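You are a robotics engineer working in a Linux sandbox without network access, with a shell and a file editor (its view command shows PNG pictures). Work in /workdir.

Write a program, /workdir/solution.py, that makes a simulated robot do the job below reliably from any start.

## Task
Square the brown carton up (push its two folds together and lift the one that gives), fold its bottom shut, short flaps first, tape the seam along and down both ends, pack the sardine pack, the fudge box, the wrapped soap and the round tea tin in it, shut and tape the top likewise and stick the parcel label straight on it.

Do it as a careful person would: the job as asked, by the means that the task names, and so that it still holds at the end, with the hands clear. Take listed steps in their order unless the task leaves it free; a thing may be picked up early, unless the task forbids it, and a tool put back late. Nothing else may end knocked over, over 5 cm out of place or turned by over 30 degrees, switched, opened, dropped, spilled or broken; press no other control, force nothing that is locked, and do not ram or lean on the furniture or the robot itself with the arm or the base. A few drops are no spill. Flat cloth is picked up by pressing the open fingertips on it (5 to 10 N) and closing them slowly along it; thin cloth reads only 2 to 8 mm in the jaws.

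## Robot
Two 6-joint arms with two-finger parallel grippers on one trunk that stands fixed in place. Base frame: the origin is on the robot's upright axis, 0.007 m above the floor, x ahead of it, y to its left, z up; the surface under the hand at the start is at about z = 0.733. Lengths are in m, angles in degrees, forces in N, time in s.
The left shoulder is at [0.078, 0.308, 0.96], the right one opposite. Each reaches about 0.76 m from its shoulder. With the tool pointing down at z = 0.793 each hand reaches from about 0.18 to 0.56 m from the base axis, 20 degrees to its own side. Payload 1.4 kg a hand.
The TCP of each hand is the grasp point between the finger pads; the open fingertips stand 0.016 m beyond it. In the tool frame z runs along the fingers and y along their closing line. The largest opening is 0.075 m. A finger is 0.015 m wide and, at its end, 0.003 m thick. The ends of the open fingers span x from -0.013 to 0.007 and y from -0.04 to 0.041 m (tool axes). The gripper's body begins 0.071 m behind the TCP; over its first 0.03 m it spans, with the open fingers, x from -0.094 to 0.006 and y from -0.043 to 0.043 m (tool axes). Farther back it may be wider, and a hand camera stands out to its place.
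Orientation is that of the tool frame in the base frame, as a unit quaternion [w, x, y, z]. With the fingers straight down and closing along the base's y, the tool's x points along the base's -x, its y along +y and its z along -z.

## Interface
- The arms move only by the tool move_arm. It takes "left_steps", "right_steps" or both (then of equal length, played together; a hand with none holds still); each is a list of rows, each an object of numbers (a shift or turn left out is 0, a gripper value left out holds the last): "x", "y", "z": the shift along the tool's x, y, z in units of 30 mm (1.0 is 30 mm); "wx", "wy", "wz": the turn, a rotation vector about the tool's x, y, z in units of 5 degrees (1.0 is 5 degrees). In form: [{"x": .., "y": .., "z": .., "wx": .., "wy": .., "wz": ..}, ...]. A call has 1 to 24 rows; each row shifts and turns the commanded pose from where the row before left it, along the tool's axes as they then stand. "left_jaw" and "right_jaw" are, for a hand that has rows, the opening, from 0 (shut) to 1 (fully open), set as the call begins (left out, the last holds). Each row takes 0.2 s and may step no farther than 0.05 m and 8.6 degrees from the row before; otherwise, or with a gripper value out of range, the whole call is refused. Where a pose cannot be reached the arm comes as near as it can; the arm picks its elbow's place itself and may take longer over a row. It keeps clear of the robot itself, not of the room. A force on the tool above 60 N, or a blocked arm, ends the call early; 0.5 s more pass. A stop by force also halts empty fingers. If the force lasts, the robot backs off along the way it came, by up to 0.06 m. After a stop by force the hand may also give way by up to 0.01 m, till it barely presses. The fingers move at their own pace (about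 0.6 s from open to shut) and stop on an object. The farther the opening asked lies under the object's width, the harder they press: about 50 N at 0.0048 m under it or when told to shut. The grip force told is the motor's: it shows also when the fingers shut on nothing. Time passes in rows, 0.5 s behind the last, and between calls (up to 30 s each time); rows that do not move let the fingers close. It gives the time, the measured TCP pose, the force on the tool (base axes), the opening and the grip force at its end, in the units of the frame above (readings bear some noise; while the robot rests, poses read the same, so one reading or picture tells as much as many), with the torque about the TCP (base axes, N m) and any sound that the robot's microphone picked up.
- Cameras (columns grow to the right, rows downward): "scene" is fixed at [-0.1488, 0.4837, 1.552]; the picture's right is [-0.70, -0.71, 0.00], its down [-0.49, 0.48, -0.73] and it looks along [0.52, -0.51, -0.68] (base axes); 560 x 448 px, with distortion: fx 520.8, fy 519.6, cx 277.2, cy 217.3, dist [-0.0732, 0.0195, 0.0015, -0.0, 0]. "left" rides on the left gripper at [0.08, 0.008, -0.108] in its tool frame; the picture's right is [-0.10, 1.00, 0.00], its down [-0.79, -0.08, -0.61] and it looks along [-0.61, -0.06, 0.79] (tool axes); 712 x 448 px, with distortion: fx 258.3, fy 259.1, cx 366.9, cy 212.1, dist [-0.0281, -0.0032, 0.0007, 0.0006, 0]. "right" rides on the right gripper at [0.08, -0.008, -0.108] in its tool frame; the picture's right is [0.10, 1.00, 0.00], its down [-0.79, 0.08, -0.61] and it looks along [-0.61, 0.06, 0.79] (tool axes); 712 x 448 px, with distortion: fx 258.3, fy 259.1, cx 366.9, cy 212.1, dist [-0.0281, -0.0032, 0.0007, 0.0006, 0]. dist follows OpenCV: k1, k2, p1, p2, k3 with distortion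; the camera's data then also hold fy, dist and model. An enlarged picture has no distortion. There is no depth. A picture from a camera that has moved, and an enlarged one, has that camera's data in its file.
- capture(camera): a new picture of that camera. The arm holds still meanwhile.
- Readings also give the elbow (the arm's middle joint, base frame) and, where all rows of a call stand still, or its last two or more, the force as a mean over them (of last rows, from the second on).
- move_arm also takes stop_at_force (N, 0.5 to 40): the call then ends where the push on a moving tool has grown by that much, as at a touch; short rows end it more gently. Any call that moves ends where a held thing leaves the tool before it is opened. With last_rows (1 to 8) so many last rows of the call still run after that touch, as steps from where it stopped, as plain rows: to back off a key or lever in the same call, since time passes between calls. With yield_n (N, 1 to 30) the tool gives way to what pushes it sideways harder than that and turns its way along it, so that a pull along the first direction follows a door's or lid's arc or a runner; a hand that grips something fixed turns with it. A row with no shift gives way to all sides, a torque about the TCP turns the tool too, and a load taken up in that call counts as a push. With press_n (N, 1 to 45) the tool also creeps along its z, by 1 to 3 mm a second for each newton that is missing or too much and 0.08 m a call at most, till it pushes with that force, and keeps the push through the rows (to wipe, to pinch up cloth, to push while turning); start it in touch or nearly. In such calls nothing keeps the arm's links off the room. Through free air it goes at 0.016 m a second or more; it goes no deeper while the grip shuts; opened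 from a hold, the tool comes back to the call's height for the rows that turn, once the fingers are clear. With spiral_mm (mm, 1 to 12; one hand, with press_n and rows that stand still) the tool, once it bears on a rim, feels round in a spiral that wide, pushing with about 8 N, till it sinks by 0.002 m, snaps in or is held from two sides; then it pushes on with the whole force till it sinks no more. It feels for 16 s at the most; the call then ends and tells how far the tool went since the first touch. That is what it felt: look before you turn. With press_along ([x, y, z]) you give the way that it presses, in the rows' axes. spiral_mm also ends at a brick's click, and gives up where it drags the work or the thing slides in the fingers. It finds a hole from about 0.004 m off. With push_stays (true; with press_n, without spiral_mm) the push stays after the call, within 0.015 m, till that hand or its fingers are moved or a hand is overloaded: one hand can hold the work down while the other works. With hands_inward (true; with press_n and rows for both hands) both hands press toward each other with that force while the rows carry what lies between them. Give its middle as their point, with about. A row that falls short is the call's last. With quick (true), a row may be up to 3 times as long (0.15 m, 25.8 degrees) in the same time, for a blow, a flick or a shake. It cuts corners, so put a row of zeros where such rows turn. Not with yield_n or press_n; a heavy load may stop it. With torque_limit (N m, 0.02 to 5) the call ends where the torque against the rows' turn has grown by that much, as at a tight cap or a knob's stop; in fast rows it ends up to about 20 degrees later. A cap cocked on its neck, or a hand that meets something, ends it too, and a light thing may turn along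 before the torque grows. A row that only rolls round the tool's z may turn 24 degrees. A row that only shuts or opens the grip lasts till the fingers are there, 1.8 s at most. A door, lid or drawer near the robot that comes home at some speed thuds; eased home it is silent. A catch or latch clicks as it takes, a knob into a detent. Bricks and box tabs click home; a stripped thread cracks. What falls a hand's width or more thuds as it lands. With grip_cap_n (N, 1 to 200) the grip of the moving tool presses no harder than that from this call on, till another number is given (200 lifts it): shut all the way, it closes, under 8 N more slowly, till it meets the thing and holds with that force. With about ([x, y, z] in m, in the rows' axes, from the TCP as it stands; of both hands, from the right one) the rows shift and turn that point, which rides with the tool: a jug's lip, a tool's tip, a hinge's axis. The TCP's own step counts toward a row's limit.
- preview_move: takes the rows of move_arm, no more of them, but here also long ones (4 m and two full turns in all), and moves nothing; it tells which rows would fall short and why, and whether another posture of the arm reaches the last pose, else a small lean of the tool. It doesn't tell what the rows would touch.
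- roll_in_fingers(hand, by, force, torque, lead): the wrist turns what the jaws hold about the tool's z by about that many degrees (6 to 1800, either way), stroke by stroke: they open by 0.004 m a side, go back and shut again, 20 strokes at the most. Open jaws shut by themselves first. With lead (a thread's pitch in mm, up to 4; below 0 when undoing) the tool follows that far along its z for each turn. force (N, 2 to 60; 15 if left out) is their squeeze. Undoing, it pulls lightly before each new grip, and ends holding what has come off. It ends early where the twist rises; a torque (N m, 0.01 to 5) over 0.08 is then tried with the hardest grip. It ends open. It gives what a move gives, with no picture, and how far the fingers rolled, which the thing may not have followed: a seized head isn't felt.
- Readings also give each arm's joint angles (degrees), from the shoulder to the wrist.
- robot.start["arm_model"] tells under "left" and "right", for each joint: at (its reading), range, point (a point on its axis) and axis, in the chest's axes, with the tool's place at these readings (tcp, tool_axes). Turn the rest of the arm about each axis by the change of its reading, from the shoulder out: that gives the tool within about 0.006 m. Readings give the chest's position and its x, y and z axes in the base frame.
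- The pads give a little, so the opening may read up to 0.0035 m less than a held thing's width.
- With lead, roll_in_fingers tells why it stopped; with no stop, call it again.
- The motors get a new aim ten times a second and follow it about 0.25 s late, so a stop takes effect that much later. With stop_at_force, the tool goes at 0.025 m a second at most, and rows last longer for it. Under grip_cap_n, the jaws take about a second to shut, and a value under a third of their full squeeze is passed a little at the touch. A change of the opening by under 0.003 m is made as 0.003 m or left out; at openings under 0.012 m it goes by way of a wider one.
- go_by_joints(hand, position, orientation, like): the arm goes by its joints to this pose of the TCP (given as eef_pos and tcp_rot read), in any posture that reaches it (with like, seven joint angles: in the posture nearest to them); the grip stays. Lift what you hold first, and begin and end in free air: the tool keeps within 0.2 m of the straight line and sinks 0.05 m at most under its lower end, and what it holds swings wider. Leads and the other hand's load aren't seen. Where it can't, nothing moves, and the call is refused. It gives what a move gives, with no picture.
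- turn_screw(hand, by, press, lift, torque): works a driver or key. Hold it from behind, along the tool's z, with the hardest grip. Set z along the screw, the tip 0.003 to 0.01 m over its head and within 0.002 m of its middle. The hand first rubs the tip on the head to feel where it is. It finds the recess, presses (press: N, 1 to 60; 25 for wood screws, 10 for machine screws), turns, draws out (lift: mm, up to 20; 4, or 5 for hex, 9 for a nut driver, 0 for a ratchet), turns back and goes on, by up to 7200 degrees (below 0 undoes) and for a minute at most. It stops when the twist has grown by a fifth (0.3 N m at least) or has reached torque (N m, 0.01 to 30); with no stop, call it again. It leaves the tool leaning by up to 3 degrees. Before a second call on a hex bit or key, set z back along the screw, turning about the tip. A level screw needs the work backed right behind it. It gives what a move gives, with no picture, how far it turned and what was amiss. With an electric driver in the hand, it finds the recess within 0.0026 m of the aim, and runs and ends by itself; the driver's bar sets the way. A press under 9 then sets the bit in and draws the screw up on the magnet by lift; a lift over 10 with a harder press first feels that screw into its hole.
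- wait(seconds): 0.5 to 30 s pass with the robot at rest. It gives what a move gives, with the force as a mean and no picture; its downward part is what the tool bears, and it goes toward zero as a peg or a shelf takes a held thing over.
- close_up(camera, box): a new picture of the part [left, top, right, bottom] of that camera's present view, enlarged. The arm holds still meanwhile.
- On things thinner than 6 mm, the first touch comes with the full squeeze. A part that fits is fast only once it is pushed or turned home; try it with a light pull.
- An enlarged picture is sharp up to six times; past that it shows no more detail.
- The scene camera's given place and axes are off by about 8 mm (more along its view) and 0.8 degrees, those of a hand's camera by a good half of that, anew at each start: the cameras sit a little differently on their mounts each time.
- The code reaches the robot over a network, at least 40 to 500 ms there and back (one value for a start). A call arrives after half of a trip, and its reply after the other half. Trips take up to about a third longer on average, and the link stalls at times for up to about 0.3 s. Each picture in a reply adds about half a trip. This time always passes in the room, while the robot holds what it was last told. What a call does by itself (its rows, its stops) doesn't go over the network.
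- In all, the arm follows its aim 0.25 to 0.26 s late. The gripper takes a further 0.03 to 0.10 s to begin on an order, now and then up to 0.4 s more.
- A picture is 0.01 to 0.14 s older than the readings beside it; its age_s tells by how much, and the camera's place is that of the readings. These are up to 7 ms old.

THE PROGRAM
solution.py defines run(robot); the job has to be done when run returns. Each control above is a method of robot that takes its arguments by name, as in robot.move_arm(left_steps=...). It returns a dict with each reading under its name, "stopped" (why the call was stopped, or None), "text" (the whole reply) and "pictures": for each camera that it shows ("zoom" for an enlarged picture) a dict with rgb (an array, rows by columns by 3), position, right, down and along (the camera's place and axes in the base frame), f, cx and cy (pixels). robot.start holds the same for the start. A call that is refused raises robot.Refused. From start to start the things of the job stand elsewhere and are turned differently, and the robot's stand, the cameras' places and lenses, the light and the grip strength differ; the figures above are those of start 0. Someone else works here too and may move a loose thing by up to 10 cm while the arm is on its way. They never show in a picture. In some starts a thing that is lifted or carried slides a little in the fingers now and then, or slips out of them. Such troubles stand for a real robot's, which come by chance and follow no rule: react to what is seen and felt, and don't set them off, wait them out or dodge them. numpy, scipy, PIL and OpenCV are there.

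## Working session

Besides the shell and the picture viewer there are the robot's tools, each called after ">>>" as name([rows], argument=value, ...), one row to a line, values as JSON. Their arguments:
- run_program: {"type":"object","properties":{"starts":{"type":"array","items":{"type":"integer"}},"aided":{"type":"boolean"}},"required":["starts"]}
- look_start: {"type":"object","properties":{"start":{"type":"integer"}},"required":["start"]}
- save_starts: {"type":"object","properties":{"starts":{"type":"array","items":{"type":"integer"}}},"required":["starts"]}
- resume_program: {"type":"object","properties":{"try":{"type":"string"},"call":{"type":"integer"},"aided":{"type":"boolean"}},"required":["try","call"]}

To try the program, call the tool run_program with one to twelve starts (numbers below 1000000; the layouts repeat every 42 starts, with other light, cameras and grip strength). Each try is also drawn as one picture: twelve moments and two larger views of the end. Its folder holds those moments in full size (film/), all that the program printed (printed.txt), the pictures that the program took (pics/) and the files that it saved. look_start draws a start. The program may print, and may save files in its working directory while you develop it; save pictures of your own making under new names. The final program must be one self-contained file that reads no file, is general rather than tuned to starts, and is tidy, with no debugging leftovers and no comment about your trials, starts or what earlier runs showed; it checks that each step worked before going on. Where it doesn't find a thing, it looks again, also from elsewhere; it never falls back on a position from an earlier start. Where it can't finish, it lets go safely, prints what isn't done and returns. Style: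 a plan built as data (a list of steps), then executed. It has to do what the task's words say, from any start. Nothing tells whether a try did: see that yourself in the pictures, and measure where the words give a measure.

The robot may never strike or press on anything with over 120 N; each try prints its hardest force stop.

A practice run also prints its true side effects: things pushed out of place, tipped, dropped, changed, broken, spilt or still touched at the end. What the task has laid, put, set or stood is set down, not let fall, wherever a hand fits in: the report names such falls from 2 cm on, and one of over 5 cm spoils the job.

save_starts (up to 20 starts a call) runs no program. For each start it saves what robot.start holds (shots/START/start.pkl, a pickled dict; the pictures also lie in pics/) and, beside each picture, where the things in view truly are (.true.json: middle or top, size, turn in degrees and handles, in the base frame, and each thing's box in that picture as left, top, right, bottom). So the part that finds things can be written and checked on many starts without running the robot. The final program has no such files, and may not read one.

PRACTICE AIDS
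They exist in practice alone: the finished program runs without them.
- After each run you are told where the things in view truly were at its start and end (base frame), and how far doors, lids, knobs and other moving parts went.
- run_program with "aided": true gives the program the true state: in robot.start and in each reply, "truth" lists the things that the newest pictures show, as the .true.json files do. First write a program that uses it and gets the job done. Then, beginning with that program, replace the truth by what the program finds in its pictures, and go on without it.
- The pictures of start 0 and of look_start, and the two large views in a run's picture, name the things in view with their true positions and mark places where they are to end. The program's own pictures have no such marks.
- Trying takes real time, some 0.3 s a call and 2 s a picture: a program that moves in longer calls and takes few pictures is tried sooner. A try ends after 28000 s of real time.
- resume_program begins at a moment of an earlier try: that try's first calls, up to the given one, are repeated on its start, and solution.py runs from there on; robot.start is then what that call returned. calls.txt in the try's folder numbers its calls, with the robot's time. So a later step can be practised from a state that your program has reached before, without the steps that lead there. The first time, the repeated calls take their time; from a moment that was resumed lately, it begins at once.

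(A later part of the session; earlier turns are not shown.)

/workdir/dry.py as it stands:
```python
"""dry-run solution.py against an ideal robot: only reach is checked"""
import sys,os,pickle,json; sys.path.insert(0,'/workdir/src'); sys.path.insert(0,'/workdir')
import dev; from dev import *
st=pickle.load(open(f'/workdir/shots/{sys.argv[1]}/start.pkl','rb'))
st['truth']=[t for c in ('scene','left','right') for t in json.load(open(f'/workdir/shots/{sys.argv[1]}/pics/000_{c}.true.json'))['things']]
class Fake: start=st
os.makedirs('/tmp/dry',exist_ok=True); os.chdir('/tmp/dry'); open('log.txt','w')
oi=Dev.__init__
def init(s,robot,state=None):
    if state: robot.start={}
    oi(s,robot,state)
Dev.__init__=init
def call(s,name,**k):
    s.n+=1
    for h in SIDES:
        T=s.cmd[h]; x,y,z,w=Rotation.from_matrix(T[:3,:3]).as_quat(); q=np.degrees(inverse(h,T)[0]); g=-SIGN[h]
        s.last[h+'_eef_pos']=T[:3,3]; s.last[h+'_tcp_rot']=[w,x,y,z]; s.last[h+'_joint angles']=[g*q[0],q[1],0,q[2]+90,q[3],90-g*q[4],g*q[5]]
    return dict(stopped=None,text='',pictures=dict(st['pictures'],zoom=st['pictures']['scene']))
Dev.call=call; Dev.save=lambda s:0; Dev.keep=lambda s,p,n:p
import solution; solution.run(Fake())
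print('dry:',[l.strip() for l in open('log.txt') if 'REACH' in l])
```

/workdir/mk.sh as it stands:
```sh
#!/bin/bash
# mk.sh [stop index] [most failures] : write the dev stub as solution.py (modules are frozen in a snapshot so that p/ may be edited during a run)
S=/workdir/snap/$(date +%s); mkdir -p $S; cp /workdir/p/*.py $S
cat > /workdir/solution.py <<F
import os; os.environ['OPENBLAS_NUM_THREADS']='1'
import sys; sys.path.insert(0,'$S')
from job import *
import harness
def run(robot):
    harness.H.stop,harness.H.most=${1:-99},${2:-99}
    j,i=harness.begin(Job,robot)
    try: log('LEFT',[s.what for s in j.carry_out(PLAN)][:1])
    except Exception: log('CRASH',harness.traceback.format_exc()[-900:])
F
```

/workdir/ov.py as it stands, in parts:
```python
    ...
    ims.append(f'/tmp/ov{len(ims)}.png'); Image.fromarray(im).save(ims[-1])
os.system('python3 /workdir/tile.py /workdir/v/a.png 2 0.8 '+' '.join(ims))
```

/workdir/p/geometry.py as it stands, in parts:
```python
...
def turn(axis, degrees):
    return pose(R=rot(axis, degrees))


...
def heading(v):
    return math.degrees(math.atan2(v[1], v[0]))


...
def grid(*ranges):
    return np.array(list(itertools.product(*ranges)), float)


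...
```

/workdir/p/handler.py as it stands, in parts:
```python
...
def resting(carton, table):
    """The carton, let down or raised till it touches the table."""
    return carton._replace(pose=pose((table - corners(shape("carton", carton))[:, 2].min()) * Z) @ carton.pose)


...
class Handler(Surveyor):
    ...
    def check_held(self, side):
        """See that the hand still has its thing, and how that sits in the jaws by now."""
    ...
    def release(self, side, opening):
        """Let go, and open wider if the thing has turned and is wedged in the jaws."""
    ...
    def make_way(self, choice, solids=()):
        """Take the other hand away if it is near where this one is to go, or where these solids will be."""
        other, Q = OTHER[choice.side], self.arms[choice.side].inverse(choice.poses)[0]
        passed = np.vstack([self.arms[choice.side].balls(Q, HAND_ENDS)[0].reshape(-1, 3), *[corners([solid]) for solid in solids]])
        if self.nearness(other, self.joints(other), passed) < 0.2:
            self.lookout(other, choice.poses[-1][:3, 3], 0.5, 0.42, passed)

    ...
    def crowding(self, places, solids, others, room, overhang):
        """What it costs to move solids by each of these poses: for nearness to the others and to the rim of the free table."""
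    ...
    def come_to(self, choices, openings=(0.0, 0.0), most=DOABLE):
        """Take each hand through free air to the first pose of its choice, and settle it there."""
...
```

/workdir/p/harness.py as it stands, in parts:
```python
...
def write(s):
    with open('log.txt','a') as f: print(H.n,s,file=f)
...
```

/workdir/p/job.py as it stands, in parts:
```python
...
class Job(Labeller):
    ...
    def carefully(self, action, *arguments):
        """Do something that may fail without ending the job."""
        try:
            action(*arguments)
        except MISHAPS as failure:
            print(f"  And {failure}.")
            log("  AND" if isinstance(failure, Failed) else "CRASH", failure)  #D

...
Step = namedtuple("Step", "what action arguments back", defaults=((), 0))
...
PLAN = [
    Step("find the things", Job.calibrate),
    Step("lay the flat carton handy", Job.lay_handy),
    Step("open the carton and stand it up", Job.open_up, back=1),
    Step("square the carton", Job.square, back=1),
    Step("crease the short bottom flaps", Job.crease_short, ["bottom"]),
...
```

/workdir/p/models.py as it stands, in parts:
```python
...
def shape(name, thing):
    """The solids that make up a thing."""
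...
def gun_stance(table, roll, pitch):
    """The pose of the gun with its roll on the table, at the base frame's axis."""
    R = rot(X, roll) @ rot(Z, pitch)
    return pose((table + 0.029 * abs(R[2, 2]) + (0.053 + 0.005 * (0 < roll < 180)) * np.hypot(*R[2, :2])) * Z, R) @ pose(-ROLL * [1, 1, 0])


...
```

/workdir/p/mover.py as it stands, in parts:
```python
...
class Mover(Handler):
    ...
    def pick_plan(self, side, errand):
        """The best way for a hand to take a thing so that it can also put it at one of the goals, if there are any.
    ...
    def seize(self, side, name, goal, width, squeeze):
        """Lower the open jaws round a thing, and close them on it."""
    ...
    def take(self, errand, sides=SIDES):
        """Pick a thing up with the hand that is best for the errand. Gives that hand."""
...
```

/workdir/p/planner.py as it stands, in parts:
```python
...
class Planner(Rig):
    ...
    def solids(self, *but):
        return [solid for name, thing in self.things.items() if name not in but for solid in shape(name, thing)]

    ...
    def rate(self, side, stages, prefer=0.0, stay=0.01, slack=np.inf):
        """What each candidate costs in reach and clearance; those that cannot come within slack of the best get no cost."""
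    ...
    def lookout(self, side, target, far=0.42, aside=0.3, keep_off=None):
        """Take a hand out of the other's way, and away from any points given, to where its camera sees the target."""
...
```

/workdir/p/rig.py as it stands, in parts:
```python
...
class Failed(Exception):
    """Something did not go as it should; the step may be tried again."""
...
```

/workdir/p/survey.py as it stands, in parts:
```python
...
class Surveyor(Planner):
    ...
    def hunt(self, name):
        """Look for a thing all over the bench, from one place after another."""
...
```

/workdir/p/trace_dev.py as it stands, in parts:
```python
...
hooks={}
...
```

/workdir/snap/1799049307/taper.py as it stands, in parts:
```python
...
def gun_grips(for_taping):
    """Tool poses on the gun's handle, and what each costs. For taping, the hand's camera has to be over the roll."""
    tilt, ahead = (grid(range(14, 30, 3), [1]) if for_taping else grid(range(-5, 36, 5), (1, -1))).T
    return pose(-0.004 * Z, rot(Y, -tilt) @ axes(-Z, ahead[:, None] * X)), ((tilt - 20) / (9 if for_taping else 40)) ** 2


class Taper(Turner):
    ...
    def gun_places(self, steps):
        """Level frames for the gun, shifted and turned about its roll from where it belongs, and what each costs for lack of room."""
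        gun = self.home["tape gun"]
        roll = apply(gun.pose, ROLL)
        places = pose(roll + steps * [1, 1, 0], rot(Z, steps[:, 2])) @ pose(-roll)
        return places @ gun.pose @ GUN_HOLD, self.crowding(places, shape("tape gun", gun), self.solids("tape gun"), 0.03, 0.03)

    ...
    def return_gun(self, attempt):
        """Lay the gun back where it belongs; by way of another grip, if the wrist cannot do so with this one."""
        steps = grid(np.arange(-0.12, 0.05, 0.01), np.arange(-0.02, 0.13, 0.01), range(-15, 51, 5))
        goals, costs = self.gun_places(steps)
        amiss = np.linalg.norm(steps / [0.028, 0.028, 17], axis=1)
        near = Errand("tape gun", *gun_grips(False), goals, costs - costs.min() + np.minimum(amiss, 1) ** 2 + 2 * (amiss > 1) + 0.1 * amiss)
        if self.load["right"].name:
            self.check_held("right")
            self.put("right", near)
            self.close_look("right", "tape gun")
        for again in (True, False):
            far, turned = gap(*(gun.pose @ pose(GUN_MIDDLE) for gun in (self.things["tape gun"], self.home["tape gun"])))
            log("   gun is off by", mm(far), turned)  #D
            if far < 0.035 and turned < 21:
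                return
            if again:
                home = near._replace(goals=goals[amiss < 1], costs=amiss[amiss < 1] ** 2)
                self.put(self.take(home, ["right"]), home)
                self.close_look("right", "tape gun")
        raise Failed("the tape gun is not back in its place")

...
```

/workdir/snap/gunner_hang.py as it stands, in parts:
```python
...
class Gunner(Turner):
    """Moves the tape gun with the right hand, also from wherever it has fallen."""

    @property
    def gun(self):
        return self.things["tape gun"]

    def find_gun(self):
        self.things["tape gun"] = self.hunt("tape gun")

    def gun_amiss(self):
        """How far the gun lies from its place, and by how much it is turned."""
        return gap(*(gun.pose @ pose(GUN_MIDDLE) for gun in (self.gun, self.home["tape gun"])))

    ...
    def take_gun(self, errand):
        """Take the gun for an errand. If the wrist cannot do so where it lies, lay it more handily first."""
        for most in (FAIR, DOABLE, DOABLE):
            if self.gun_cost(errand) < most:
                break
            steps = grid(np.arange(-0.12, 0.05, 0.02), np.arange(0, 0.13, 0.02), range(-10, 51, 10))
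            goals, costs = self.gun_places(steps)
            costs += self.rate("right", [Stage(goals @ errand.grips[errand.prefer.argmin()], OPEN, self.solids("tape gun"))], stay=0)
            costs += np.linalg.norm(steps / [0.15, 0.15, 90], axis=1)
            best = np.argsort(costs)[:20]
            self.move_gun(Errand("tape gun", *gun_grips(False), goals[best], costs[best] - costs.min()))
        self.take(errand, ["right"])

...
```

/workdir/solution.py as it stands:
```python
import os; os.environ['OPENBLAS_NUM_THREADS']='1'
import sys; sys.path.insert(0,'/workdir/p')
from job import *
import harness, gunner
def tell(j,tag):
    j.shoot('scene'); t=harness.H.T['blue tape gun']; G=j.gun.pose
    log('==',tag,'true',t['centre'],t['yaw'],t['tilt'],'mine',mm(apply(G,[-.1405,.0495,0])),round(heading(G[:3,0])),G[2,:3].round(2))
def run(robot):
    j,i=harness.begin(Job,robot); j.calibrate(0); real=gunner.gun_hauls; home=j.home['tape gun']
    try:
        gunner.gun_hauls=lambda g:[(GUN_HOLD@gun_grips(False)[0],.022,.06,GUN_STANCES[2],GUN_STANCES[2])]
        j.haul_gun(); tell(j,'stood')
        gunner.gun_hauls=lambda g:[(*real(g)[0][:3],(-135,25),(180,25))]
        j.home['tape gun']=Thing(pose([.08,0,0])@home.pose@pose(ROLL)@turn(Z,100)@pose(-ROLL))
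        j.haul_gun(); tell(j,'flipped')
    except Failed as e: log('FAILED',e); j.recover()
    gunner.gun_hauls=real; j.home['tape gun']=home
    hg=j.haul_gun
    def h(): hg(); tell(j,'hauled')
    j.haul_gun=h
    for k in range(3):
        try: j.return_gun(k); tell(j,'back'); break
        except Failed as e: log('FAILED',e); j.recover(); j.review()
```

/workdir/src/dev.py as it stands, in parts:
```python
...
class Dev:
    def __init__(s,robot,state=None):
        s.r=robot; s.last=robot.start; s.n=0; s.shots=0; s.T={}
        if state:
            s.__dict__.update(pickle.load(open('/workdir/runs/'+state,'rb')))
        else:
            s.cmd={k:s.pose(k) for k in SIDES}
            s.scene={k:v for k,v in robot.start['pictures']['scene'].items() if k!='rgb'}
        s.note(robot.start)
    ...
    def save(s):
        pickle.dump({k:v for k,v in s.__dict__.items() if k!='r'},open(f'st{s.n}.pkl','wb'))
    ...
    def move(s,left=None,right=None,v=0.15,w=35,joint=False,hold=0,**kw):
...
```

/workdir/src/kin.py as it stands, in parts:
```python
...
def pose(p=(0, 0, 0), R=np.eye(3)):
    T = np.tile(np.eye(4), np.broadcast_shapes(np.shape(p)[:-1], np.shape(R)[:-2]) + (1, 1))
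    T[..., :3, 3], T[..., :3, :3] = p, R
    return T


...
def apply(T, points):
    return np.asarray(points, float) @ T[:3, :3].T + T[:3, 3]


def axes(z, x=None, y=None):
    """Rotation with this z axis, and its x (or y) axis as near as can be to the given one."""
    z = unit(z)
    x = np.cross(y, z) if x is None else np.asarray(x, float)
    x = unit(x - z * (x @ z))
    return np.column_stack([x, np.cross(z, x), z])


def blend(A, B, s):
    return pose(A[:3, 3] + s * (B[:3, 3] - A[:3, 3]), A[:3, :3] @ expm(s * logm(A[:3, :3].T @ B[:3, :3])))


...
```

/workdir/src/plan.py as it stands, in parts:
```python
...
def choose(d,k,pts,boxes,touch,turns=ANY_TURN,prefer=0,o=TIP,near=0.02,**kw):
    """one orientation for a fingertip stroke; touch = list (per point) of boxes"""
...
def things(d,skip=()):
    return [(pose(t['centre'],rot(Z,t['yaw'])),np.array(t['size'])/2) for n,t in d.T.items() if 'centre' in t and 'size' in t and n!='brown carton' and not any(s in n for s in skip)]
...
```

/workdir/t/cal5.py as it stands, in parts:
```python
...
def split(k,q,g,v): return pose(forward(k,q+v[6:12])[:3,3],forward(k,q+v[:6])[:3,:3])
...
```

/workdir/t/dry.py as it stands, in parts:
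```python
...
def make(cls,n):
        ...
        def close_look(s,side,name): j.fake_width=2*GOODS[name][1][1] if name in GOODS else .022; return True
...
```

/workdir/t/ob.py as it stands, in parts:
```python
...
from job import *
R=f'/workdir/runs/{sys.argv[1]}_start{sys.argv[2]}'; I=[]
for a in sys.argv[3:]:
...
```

```bash
cd /workdir; for f in p/*.py; do echo "$f: $(head -12 $f | grep -E '^(from|import)' | tr '\n' ';')"; done; cat p/trace_dev.py sub.py s.py
```

```text
p/arms.py: from geometry import *;
p/closer.py: from former import *;
p/former.py: from mover import *;
p/geometry.py: import itertools;import math;from collections import namedtuple;import cv2;import numpy as np;from scipy.optimize import least_squares;from scipy.spatial import KDTree;from scipy.spatial.transform import Rotation;from trace_dev import log, mm, peek, why, WHYS  #D;
p/handler.py: from survey import *;
p/harness.py: import os,glob,pickle,time,json,traceback;import trace_dev;from models import *;from PIL import Image;
p/job.py: from labeller import *;
p/labeller.py: from packer import *;
p/models.py: from sight import *;
p/mover.py: from handler import *;
p/packer.py: from taper import *;
p/planner.py: from rig import *;
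p/rig.py: from models import *;
p/sight.py: from arms import *;
p/survey.py: from planner import *;
p/taper.py: from gunner import *;
p/trace_dev.py: import numpy as np;
p/turner.py: from closer import *;
"""development-only tracing (lines that use it end in #D and are stripped by build.py)"""
import numpy as np
np.set_printoptions(precision=3, suppress=True, linewidth=200)
hooks={}
def _f(a):
    if isinstance(a,(float,np.floating)): return '%.3g'%a
    if isinstance(a,np.ndarray): return '['+' '.join('%.3g'%round(float(v),3) for v in a.ravel())+']'
    if isinstance(a,(list,tuple)): return '('+' '.join(_f(v) for v in a)+')'
    if isinstance(a,dict): return ' '.join(f'{k}:{_f(v)}' for k,v in a.items())
    return str(a)
def log(*a):
    s=' '.join(_f(v) for v in a)
    if 'log' in hooks: hooks['log'](s)
    else: print(s)
def mm(v): return (np.asarray(v,float)*1000).round()
def peek(what,*a,**k):
    if what in hooks: return hooks[what](*a,**k)
WHYS={}
def why(*cs,over=2.5): return [WHYS.get(c.cost) if c.cost>over else (c.side[0],round(c.cost,1)) for c in cs if c]
def sub(path,*pairs):
    path='/workdir/'+path; s=open(path).read()
    for a,b in pairs:
        assert a in s,(path,a); s=s.replace(a,b)
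    open(path,'w').write(s)
def cut(path,a,b,new=''):
    path='/workdir/'+path; s=open(path).read(); i=s.index(a); j=s.index(b,i) if b else len(s); open(path,'w').write(s[:i]+new+s[j:])
# s.py [run] : compact summary of a multi-start run
import sys,glob,re
N=sys.argv[1] if len(sys.argv)>1 else sorted(glob.glob('/workdir/runs/*'))[-1].split('/')[-1][:3]
for R in sorted(glob.glob(f'/workdir/runs/{N}*'),key=lambda r:int(r.split('start')[-1])):
    out=[];steps=[];last=''
    for l in open(R+'/log.txt'):
        l=re.sub(r'\s+',' ',l).strip(); w=l.split()
        if len(w)>2 and w[1]=='STEP': steps.append(f'{w[2]}@{w[0]}'); last=' '.join(w[3:])
        elif re.search(r'FAILED|AND |CRASH|HEARD| call |Error|^File',l): out.append('   '+l.replace('call move_arm None','').replace('call move_arm','')[:170])
    print('==',R.split('_')[-1],' '.join(steps[-int(sys.argv[2]) if len(sys.argv)>2 else -3:]),last); print(*out[:14],sep='\n',end='\n' if out else '')
```

```bash
cd /workdir; find . -type f | wc -l; find runs -type f | sed 's/.*\///; s/[0-9]\+/N/g; s/_[a-z]*\.jpg/_X.jpg/' | sort | uniq -c | sort -rn | head -12
cat > p/gunner.py <<'E'
from turner import *

# ---------------------------------------------------------------- handling the tape gun


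def gun_grips(for_taping):
    """Tool poses on the gun's handle, and what each costs. For taping, the hand's camera has to be over the roll."""
    tilt, ahead = (grid(range(14, 30, 3), [1]) if for_taping else grid(range(-5, 36, 5), (1, -1))).T
    return pose(-0.004 * Z, rot(Y, -tilt) @ axes(-Z, ahead[:, None] * X)), ((tilt - 20) / (9 if for_taping else 40)) ** 2


def gun_hauls(gun):
    """The ways to handle a fallen gun, the best first: tool poses on it, its width there, the height to carry it at,
    the stance in which to let it go and the one that it ends in.

    If it stands, it is taken by its roll and tipped over. On its wrong side, it is stood up. Else it is dragged by its roller."""
    if abs(gun.pose[2, 2]) < 0.5:
        tilt, way = grid(range(-60, 61, 15), (1, -1)).T
        roll, pitch = max(GUN_STANCES, key=lambda stance: gun_stance(0, *stance)[2, :3] @ gun.pose[2, :3])
        grips = pose(ROLL * [1, 1, 0], axes(-gun.pose[2, :3] * [1, 1, 0], y=way[:, None] * Z) @ rot(Y, tilt)) @ pose(-0.028 * Z)
        return [(grips, 0.056, 0.02, (roll / 2, pitch), (0, pitch))]
    yaw, tilt = grid((-20, 0, 20, 160, 180, 200), range(-44, 45, 22)).T
    drag = pose(R=rot(Z, yaw) @ axes(-Z * np.sign(gun.pose[2, 2]), y=Y) @ rot(Y, tilt)) @ pose(-0.006 * Z), 2 * ROLLER, 0.003
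    if gun.pose[2, 2] > 0:
        return [(*drag, (0, 0), (0, 0))]
    return [(GUN_HOLD @ turn(X, 180) @ gun_grips(False)[0], 0.022, 0.06, GUN_STANCES[2], GUN_STANCES[2]), (*drag, (180, 0), (180, 0))]


class Gunner(Turner):
    """Moves the tape gun with the right hand, also from wherever it has fallen."""

    @property
    def gun(self):
        return self.things["tape gun"]

    def find_gun(self):
        self.things["tape gun"] = self.hunt("tape gun")

    def gun_amiss(self):
        """How far the gun lies from its place, and by how much it is turned."""
        return gap(*(gun.pose @ pose(GUN_MIDDLE) for gun in (self.gun, self.home["tape gun"])))

    def gun_places(self, steps):
        """Level frames for the gun, shifted and turned about its roll from where it belongs, and what each costs for lack of room."""
        gun = self.home["tape gun"]
        roll = apply(gun.pose, ROLL)
        places = pose(roll + steps * [1, 1, 0], rot(Z, steps[:, 2])) @ pose(-roll)
        return places @ gun.pose @ GUN_HOLD, self.crowding(places, shape("tape gun", gun), self.solids("tape gun"), 0.03, 0.03)

    def gun_cost(self, errand):
        """What it costs to take the gun by its handle for an errand. That is of no use unless it lies on its proper side."""
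        return self.pick_plan("right", errand)[0] if self.gun.pose[2, 2] > 0.5 else np.inf

    def haul_plan(self, grips, width, rise, let_go, ends):
        """The best way to bring the gun nearer to its place with one of these grips, the jaws' opening for it, and the gun's pose after it."""
        gun, others = self.gun, self.solids("tape gun")
        steps = grid(np.arange(-0.25, 0.11, 0.05), np.arange(-0.15, 0.16, 0.05), range(-100, 101, 20))
        spots = pose((apply(gun.pose, ROLL) + steps) * [1, 1, 0], rot(Z, heading(gun.pose[:3, 0]) + steps[:, 2]))
        goals, rests, flat = (spots @ gun_stance(self.table, *stance) for stance in (let_go, ends, (0, 0)))
        costs = sum(gap(flat @ part, self.home["tape gun"].pose @ part)[0] for part in (pose(), GUN_HOLD, pose(HANDLE))) / 0.15
        for poses in (blend(gun.pose, goals, 0.33), blend(gun.pose, goals, 0.67), rests):
            costs += 0.2 * self.crowding(poses @ inv(gun.pose), shape("tape gun", gun), others, 0.03, 0.06)
        n, k, lean = grid(np.argsort(costs)[:150], range(len(grips)), (0, -14, 14)).astype(int).T
        first, last, opening = gun.pose @ grips[k] @ turn(X, lean), goals[n] @ grips[k], min(OPEN, width + 0.03)
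        carried = [first, *(pose(rise * Z) @ blend(first, last, part) for part in (0, 0.5, 1)), last, last @ pose(-0.07 * Z)]
        stages = [Stage(pose(0.05 * Z) @ first @ pose(-0.025 * Z), opening, self.solids())] + [Stage(poses, opening, others) for poses in carried]
        choice = self.choose("right", stages, 0.5 * (costs[n] - costs.min()) + np.abs(lean) / 10 + 1 + first[:, 2, 2])
        return choice, opening, rests[n[choice.index]]

    def haul_gun(self):
        """Bring a fallen gun one step nearer to lying as it should."""
        gun = self.gun
        for grips, width, rise, let_go, ends in gun_hauls(gun):
            choice, opening, rest = self.haul_plan(grips, width, rise, let_go, ends)
            log("   haul", width, let_go, why(choice), mm(apply(rest, ROLL)), heading(rest[:3, 0]))  #D
            if choice.cost < 1.5 * FAIR:
                break
        self.make_way(choice)
        self.come_to([choice], [opening])
        if self.close_look("right", "tape gun"):
            self.seize("right", "tape gun", self.gun.pose @ inv(gun.pose) @ choice.poses[1], width, SQUEEZE["tape gun"])
            self.load["right"] = Load(weight=GUN_WEIGHT * (rise > 0.01), middle=apply(inv(choice.poses[1]) @ gun.pose, GUN_MIDDLE))
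            self.move({"right": choice.poses[2:5]}, 0.07)
            self.move({"right": choice.poses[5]}, GENTLY)
            self.release("right", opening)
            self.things["tape gun"] = Thing(rest)
            self.move({"right": choice.poses[6]}, GENTLY)
            self.lookout("right", apply(rest, GUN_MIDDLE), 0.4, -1)
            self.close_look("right", "tape gun")

    def move_gun(self, errand):
        """Lay the gun at one of the errand's goals. If it has fallen so that its handle is of no use, haul it round first."""
        for _ in range(5):
            if self.gun_cost(errand) < 2 * FAIR:
                break
            self.haul_gun()
        self.put(self.take(errand, ["right"]), errand)
        self.close_look("right", "tape gun")

    def take_gun(self, errand):
        """Take the gun for an errand. If the wrist cannot do so where it lies, lay it more handily first."""
        for most in (FAIR, DOABLE, DOABLE):
            if self.gun_cost(errand) < most:
                break
            steps = grid(np.arange(-0.12, 0.05, 0.02), np.arange(0, 0.13, 0.02), range(-10, 51, 10))
            goals, costs = self.gun_places(steps)
            costs += self.rate("right", [Stage(goals @ errand.grips[errand.prefer.argmin()], OPEN, self.solids("tape gun"))], stay=0)
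            costs += np.linalg.norm(steps / [0.15, 0.15, 90], axis=1)
            best = np.argsort(costs)[:20]
            self.move_gun(Errand("tape gun", *gun_grips(False), goals[best], costs[best] - costs.min()))
        self.take(errand, ["right"])

    def return_gun(self, attempt):
        """Lay the gun back where it belongs; by way of another grip, if the wrist cannot do so with this one."""
        steps = grid(np.arange(-0.12, 0.05, 0.01), np.arange(-0.02, 0.13, 0.01), range(-15, 51, 5))
        goals, costs = self.gun_places(steps)
        amiss = np.linalg.norm(steps / [0.028, 0.028, 17], axis=1)
        near = Errand("tape gun", *gun_grips(False), goals, costs - costs.min() + np.minimum(amiss, 1) ** 2 + 2 * (amiss > 1) + 0.1 * amiss)
        if self.load["right"].name:
            self.check_held("right")
            self.put("right", near)
            self.close_look("right", "tape gun")
        for again in (True, True, False):
            far, turned = self.gun_amiss()
            log("   gun is off by", mm(far), turned)  #D
            if far < 0.035 and turned < 21:
                return
            if again:
                self.move_gun(near._replace(goals=goals[amiss < 1], costs=amiss[amiss < 1] ** 2))
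        raise Failed("the tape gun is not back in its place")
E
cat > build.py <<'E'
"""build.py [out]: join p/*.py into one self-contained file, without the development lines (#D)."""
import re, sys, ast
ORDER = "geometry arms sight models rig planner survey handler mover former closer turner gunner taper packer labeller job".split()
HEAD = '''"""Forms a carton, tapes its bottom, packs four goods in it, shuts and tapes its top, and labels it.

Things are found by fitting their outlines to the pictures. Each move is chosen among many candidates, by reach and clearance.
The job is PLAN, at the end of this file: a list of steps, each of which checks its result and is tried again if it fails.
"""
'''
parts = []
for m in ORDER:
    lines = [l for l in open(f"/workdir/p/{m}.py").read().split("\n") if not l.rstrip().endswith("#D") and not re.fullmatch(r"from (%s) import \*" % "|".join(ORDER), l)]
    parts.append("\n".join(lines).strip("\n"))
s = re.sub(r"\n{4,}", "\n\n\n", HEAD + "\n\n\n".join(parts) + "\n")
tree = ast.parse(s)
names = [n.id for n in ast.walk(tree) if isinstance(n, ast.Name) and isinstance(n.ctx, ast.Load)] + [n.attr for n in ast.walk(tree) if isinstance(n, ast.Attribute)]
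assert not {"log", "mm", "peek", "why", "WHYS", "open"} & set(names), {"log", "mm", "peek", "why", "WHYS", "open"} & set(names)
top = [n.name for n in tree.body if isinstance(n, (ast.FunctionDef, ast.ClassDef))] + [t.id for n in tree.body if isinstance(n, ast.Assign) for a in n.targets for t in ast.walk(a) if isinstance(t, ast.Name)]
methods = [f.name for c in tree.body if isinstance(c, ast.ClassDef) for f in c.body if isinstance(f, ast.FunctionDef) and f.name != "__init__"]
print("twice:", {n for n in top if top.count(n) > 1}, {n for n in methods if methods.count(n) > 1}, "unused:", [n for n in top + methods if n not in names and n != "run"])
out = sys.argv[1] if len(sys.argv) > 1 else "/workdir/solution.py"
open(out, "w").write(s); print(out, s.count("\n"), "lines")
E
cat > g.sh <<'E'
#!/bin/bash
# g.sh RUN START FROM TO : log lines of these calls
awk -v a=$3 -v b=$4 '$1>=a && $1<=b' /workdir/runs/$1_start$2/log.txt | sed 's/  */ /g' | cut -c1-${W:-200}
E
chmod +x g.sh
cat > sh.py <<'E'
# sh.py RUN START cols scale n... : tile shots (n) or overlays (oN) to v/a.png
import sys,glob,pickle,cv2,numpy as np
from PIL import Image
R=f'/workdir/runs/{sys.argv[1]}_start{sys.argv[2]}'; cols=int(sys.argv[3]); scale=float(sys.argv[4]); I=[]
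for n in sys.argv[5:]:
    if n[0]=='o': I+=[np.array(Image.open(sorted(glob.glob(f'{R}/o{int(n[1:]):03d}_*'))[-1]))]
    else:
        p=pickle.load(open(f'{R}/shot{int(n):03d}.pkl','rb'))['pic']['rgb'].copy(); cv2.putText(p,n,(5,25),0,.8,(255,255,255),2); I.append(p)
I=[cv2.resize(i,None,fx=scale,fy=scale,interpolation=cv2.INTER_AREA) for i in I]
h=max(i.shape[0] for i in I); w=max(i.shape[1] for i in I); S=np.zeros((h*(-(-len(I)//cols)),w*cols,3),np.uint8)
for n,i in enumerate(I): S[n//cols*h:n//cols*h+i.shape[0],n%cols*w:n%cols*w+i.shape[1]]=i
Image.fromarray(S).save('/workdir/v/a.png')
E
python3 build.py /tmp/built.py; head -20 /tmp/built.py
```

```text
7244
   2862 shotN.pkl
   1607 oN_N_X.jpg
   1082 stN.pkl
    136 ckN.pkl
    119 solution.py
    119 printed.txt
    116 calls.txt
    112 log.txt
    111 film.png
     92 sN_right.png
     92 sN_right.pkl
     91 sN_zscene.pngTraceback (most recent call last):
  File "/workdir/build.py", line 17, in <module>
    assert not {"log", "mm", "peek", "why", "WHYS", "open"} & set(names), {"log", "mm", "peek", "why", "WHYS", "open"} & set(names)
           ^^^^^^^^^^^^^^^^^^^^^^^^^^^^^^^^^^^^^^^^^^^^^^^^^^^^^^^^^^^^^
AssertionError: {'log'}
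head: cannot open '/tmp/built.py' for reading: No such file or directory
```

```bash
cd /workdir; find runs -type f \( -name 'shot*.pkl' -o -name 'o[0-9]*.jpg' -o -name 'st[0-9]*.pkl' -o -name 's[0-9]*_*.p[nk][gl]' \) -delete; find . -type f | wc -l; du -sh .
sed -i 's/^assert not .*/assert not {"log", "mm", "peek", "why", "WHYS", "open"} \& {n.id for n in ast.walk(tree) if isinstance(n, ast.Name)}/' build.py; python3 build.py /tmp/built.py; head -22 /tmp/built.py; cat t/dry.py | head -12; sed -n 1,11p t/common.py
```

```text
1061
315M	.
twice: set() set() unused: []
/tmp/built.py 2900 lines
"""Forms a carton, tapes its bottom, packs four goods in it, shuts and tapes its top, and labels it.

Things are found by fitting their outlines to the pictures. Each move is chosen among many candidates, by reach and clearance.
The job is PLAN, at the end of this file: a list of steps, each of which checks its result and is tried again if it fails.
"""
import itertools
import math
from collections import namedtuple

import cv2
import numpy as np
from scipy.optimize import least_squares
from scipy.spatial import KDTree
from scipy.spatial.transform import Rotation


# ---------------------------------------------------------------- geometry

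X, Y, Z = np.eye(3)


def unit(v):
from common import *
from survey import *
import copy
LAY=pickle.load(open('/workdir/t/lay.pkl','rb')); st=pickle.load(open('/workdir/shots/9/start.pkl','rb'))
def make(cls,n):
    class Fake:
        start=st; Refused=KeyError; t=0
        def move_arm(s,**k):
            s.t+=.7+.2*max([len(b) for a,b in k.items() if 'steps' in a]+[0]); r=dict(j.reply,stopped=None,text='',time=s.t)
            for h in SIDES:
                T=AS_READ[h].forward(j.aim[h]); r[h+'_eef_pos']=T[:3,3]; r[h+'_tcp_rot']=np.roll(Rotation.from_matrix(T[:3,:3]).as_quat(),1)
                if h+'_jaw' in k: r[h+'_grip_width']=max(k[h+'_jaw']*.075,getattr(j,'fake_width',.003))
import sys,glob,pickle,time,json; sys.path.insert(0,'/workdir/p')
from models import *
from PIL import Image
np.set_printoptions(precision=4, suppress=True, linewidth=190)
def eye_of(p): return pose(p['position'],axes(p['along'],p['right']))
def draw(view,eye,solids,blockers=(),col=(0,255,0),img=None,spacing=0.006):
    img=view.rgb.copy() if img is None else img
    img[view.clear<0.5]=img[view.clear<0.5]*[1,1,0.6]+[0,0,70]
    P,o,w,inner=outline(view,eye,solids,list(blockers),spacing)
    for (u,v),i in zip(view.project(P,eye),inner): cv2.circle(img,(int(u*16),int(v*16)),12,(255,255,0) if i else col,-1,cv2.LINE_AA,4)
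    return img
```

```bash
cd /workdir/t; cat > smoke.py <<'E'
"""dry run of every step with a fake robot: shows Python errors before a real run"""
from dry import *
from job import *
import trace_dev,traceback
trace_dev.hooks['log']=lambda s:None
def carton(j,x,y,yaw,roll,c,top,bot): j.things['carton']=resting(Thing(pose([x,y,0],rot(Z,yaw)@rot(X,roll)),np.array([c,*top,*bot],float)),j.table)
O,S,C=[0]*4,[90,0,90,0],[90]*4
STATE={'open_up':(.44,-.16,80,90,2,O,O),'square':(.38,-.16,100,180,70,O,O),'crease_short':(.38,-.16,100,180,90,O,O),'fold_short':(.38,-.16,100,180,90,O,[31,0,31,0]),
 'fold_long':(.38,-.16,105,180,90,O,S),'set_for_taping':(.38,-.16,105,180,90,O,[90,45,90,45]),'tape':(.4,-.2,128,180,90,O,[90,45,90,45]),'return_gun':None,
 'turn_over':(.4,-.2,128,180,90,O,C),'pack':(.38,-.2,100,0,90,O,C),'set_handy':(.42,-.25,80,0,90,O,C),'take_label':(.4,-.2,128,0,90,C,C),'lay_label':None,'press_label':None,'haul':(.4,-.2,128,0,90,C,C)}
j=make(Job,3); out=[]; done=set()
def haul(j,a):
    for s in GUN_STANCES:
        j.things['tape gun']=Thing(pose([.5,-.55,0],rot(Z,150))@gun_stance(j.table,*s))
        try: j.haul_gun()
        except Failed as e: out.append(str(e))
for step in PLAN[1:]+[Step('',haul)]:
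    n=step.action.__name__
    if n in done or sys.argv[1:] and n not in sys.argv[1:]: continue
    done.add(n)
    if STATE.get(n): j.load={s:Load() for s in SIDES}; j.things=dict(j.home,**j.things); carton(j,*STATE[n]); j.carefully(j.step_back)
    try: step.action(j,0,*step.arguments); out.append(n+' ok')
    except Failed as e: out.append(f'{n}: {e}')
    except Exception as e: out.append(f"\n {n} CRASH {[f'{f.name}:{f.lineno}' for f in traceback.extract_tb(e.__traceback__)[1:]]} {e}\n")
print('; '.join(out))
E
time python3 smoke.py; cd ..
```

```text
lay_handy ok; open_up ok; square ok; crease_short ok; fold_short ok; fold_long ok; set_for_taping ok; tape: the tape did not stick all along; return_gun ok; turn_over ok; 
 pack CRASH ['pack:93', 'look_inside:27'] 'NoneType' object is not subscriptable
; set_handy ok; take_label: the jaws shut on something thicker than the label; 
 lay_label CRASH ['lay_label:91', 'label_way:16'] 'NoneType' object has no attribute 'pose'
; 
 press_label CRASH ['press_label:124', 'refit:103', 'fit:165'] object of type 'NoneType' has no len()
; the jaws missed the tape gun; the jaws missed the tape gun; the jaws missed the tape gun; haul ok
real	0m39.104s
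user	0m38.304s
sys	0m0.670s
```

```bash
cd /workdir; rm -rf snap/17990[5-8]*; ./mk.sh 99 9; cat solution.py | head -3
```

```text
import os; os.environ['OPENBLAS_NUM_THREADS']='1'
import sys; sys.path.insert(0,'/workdir/snap/1799097277')
from job import *
```

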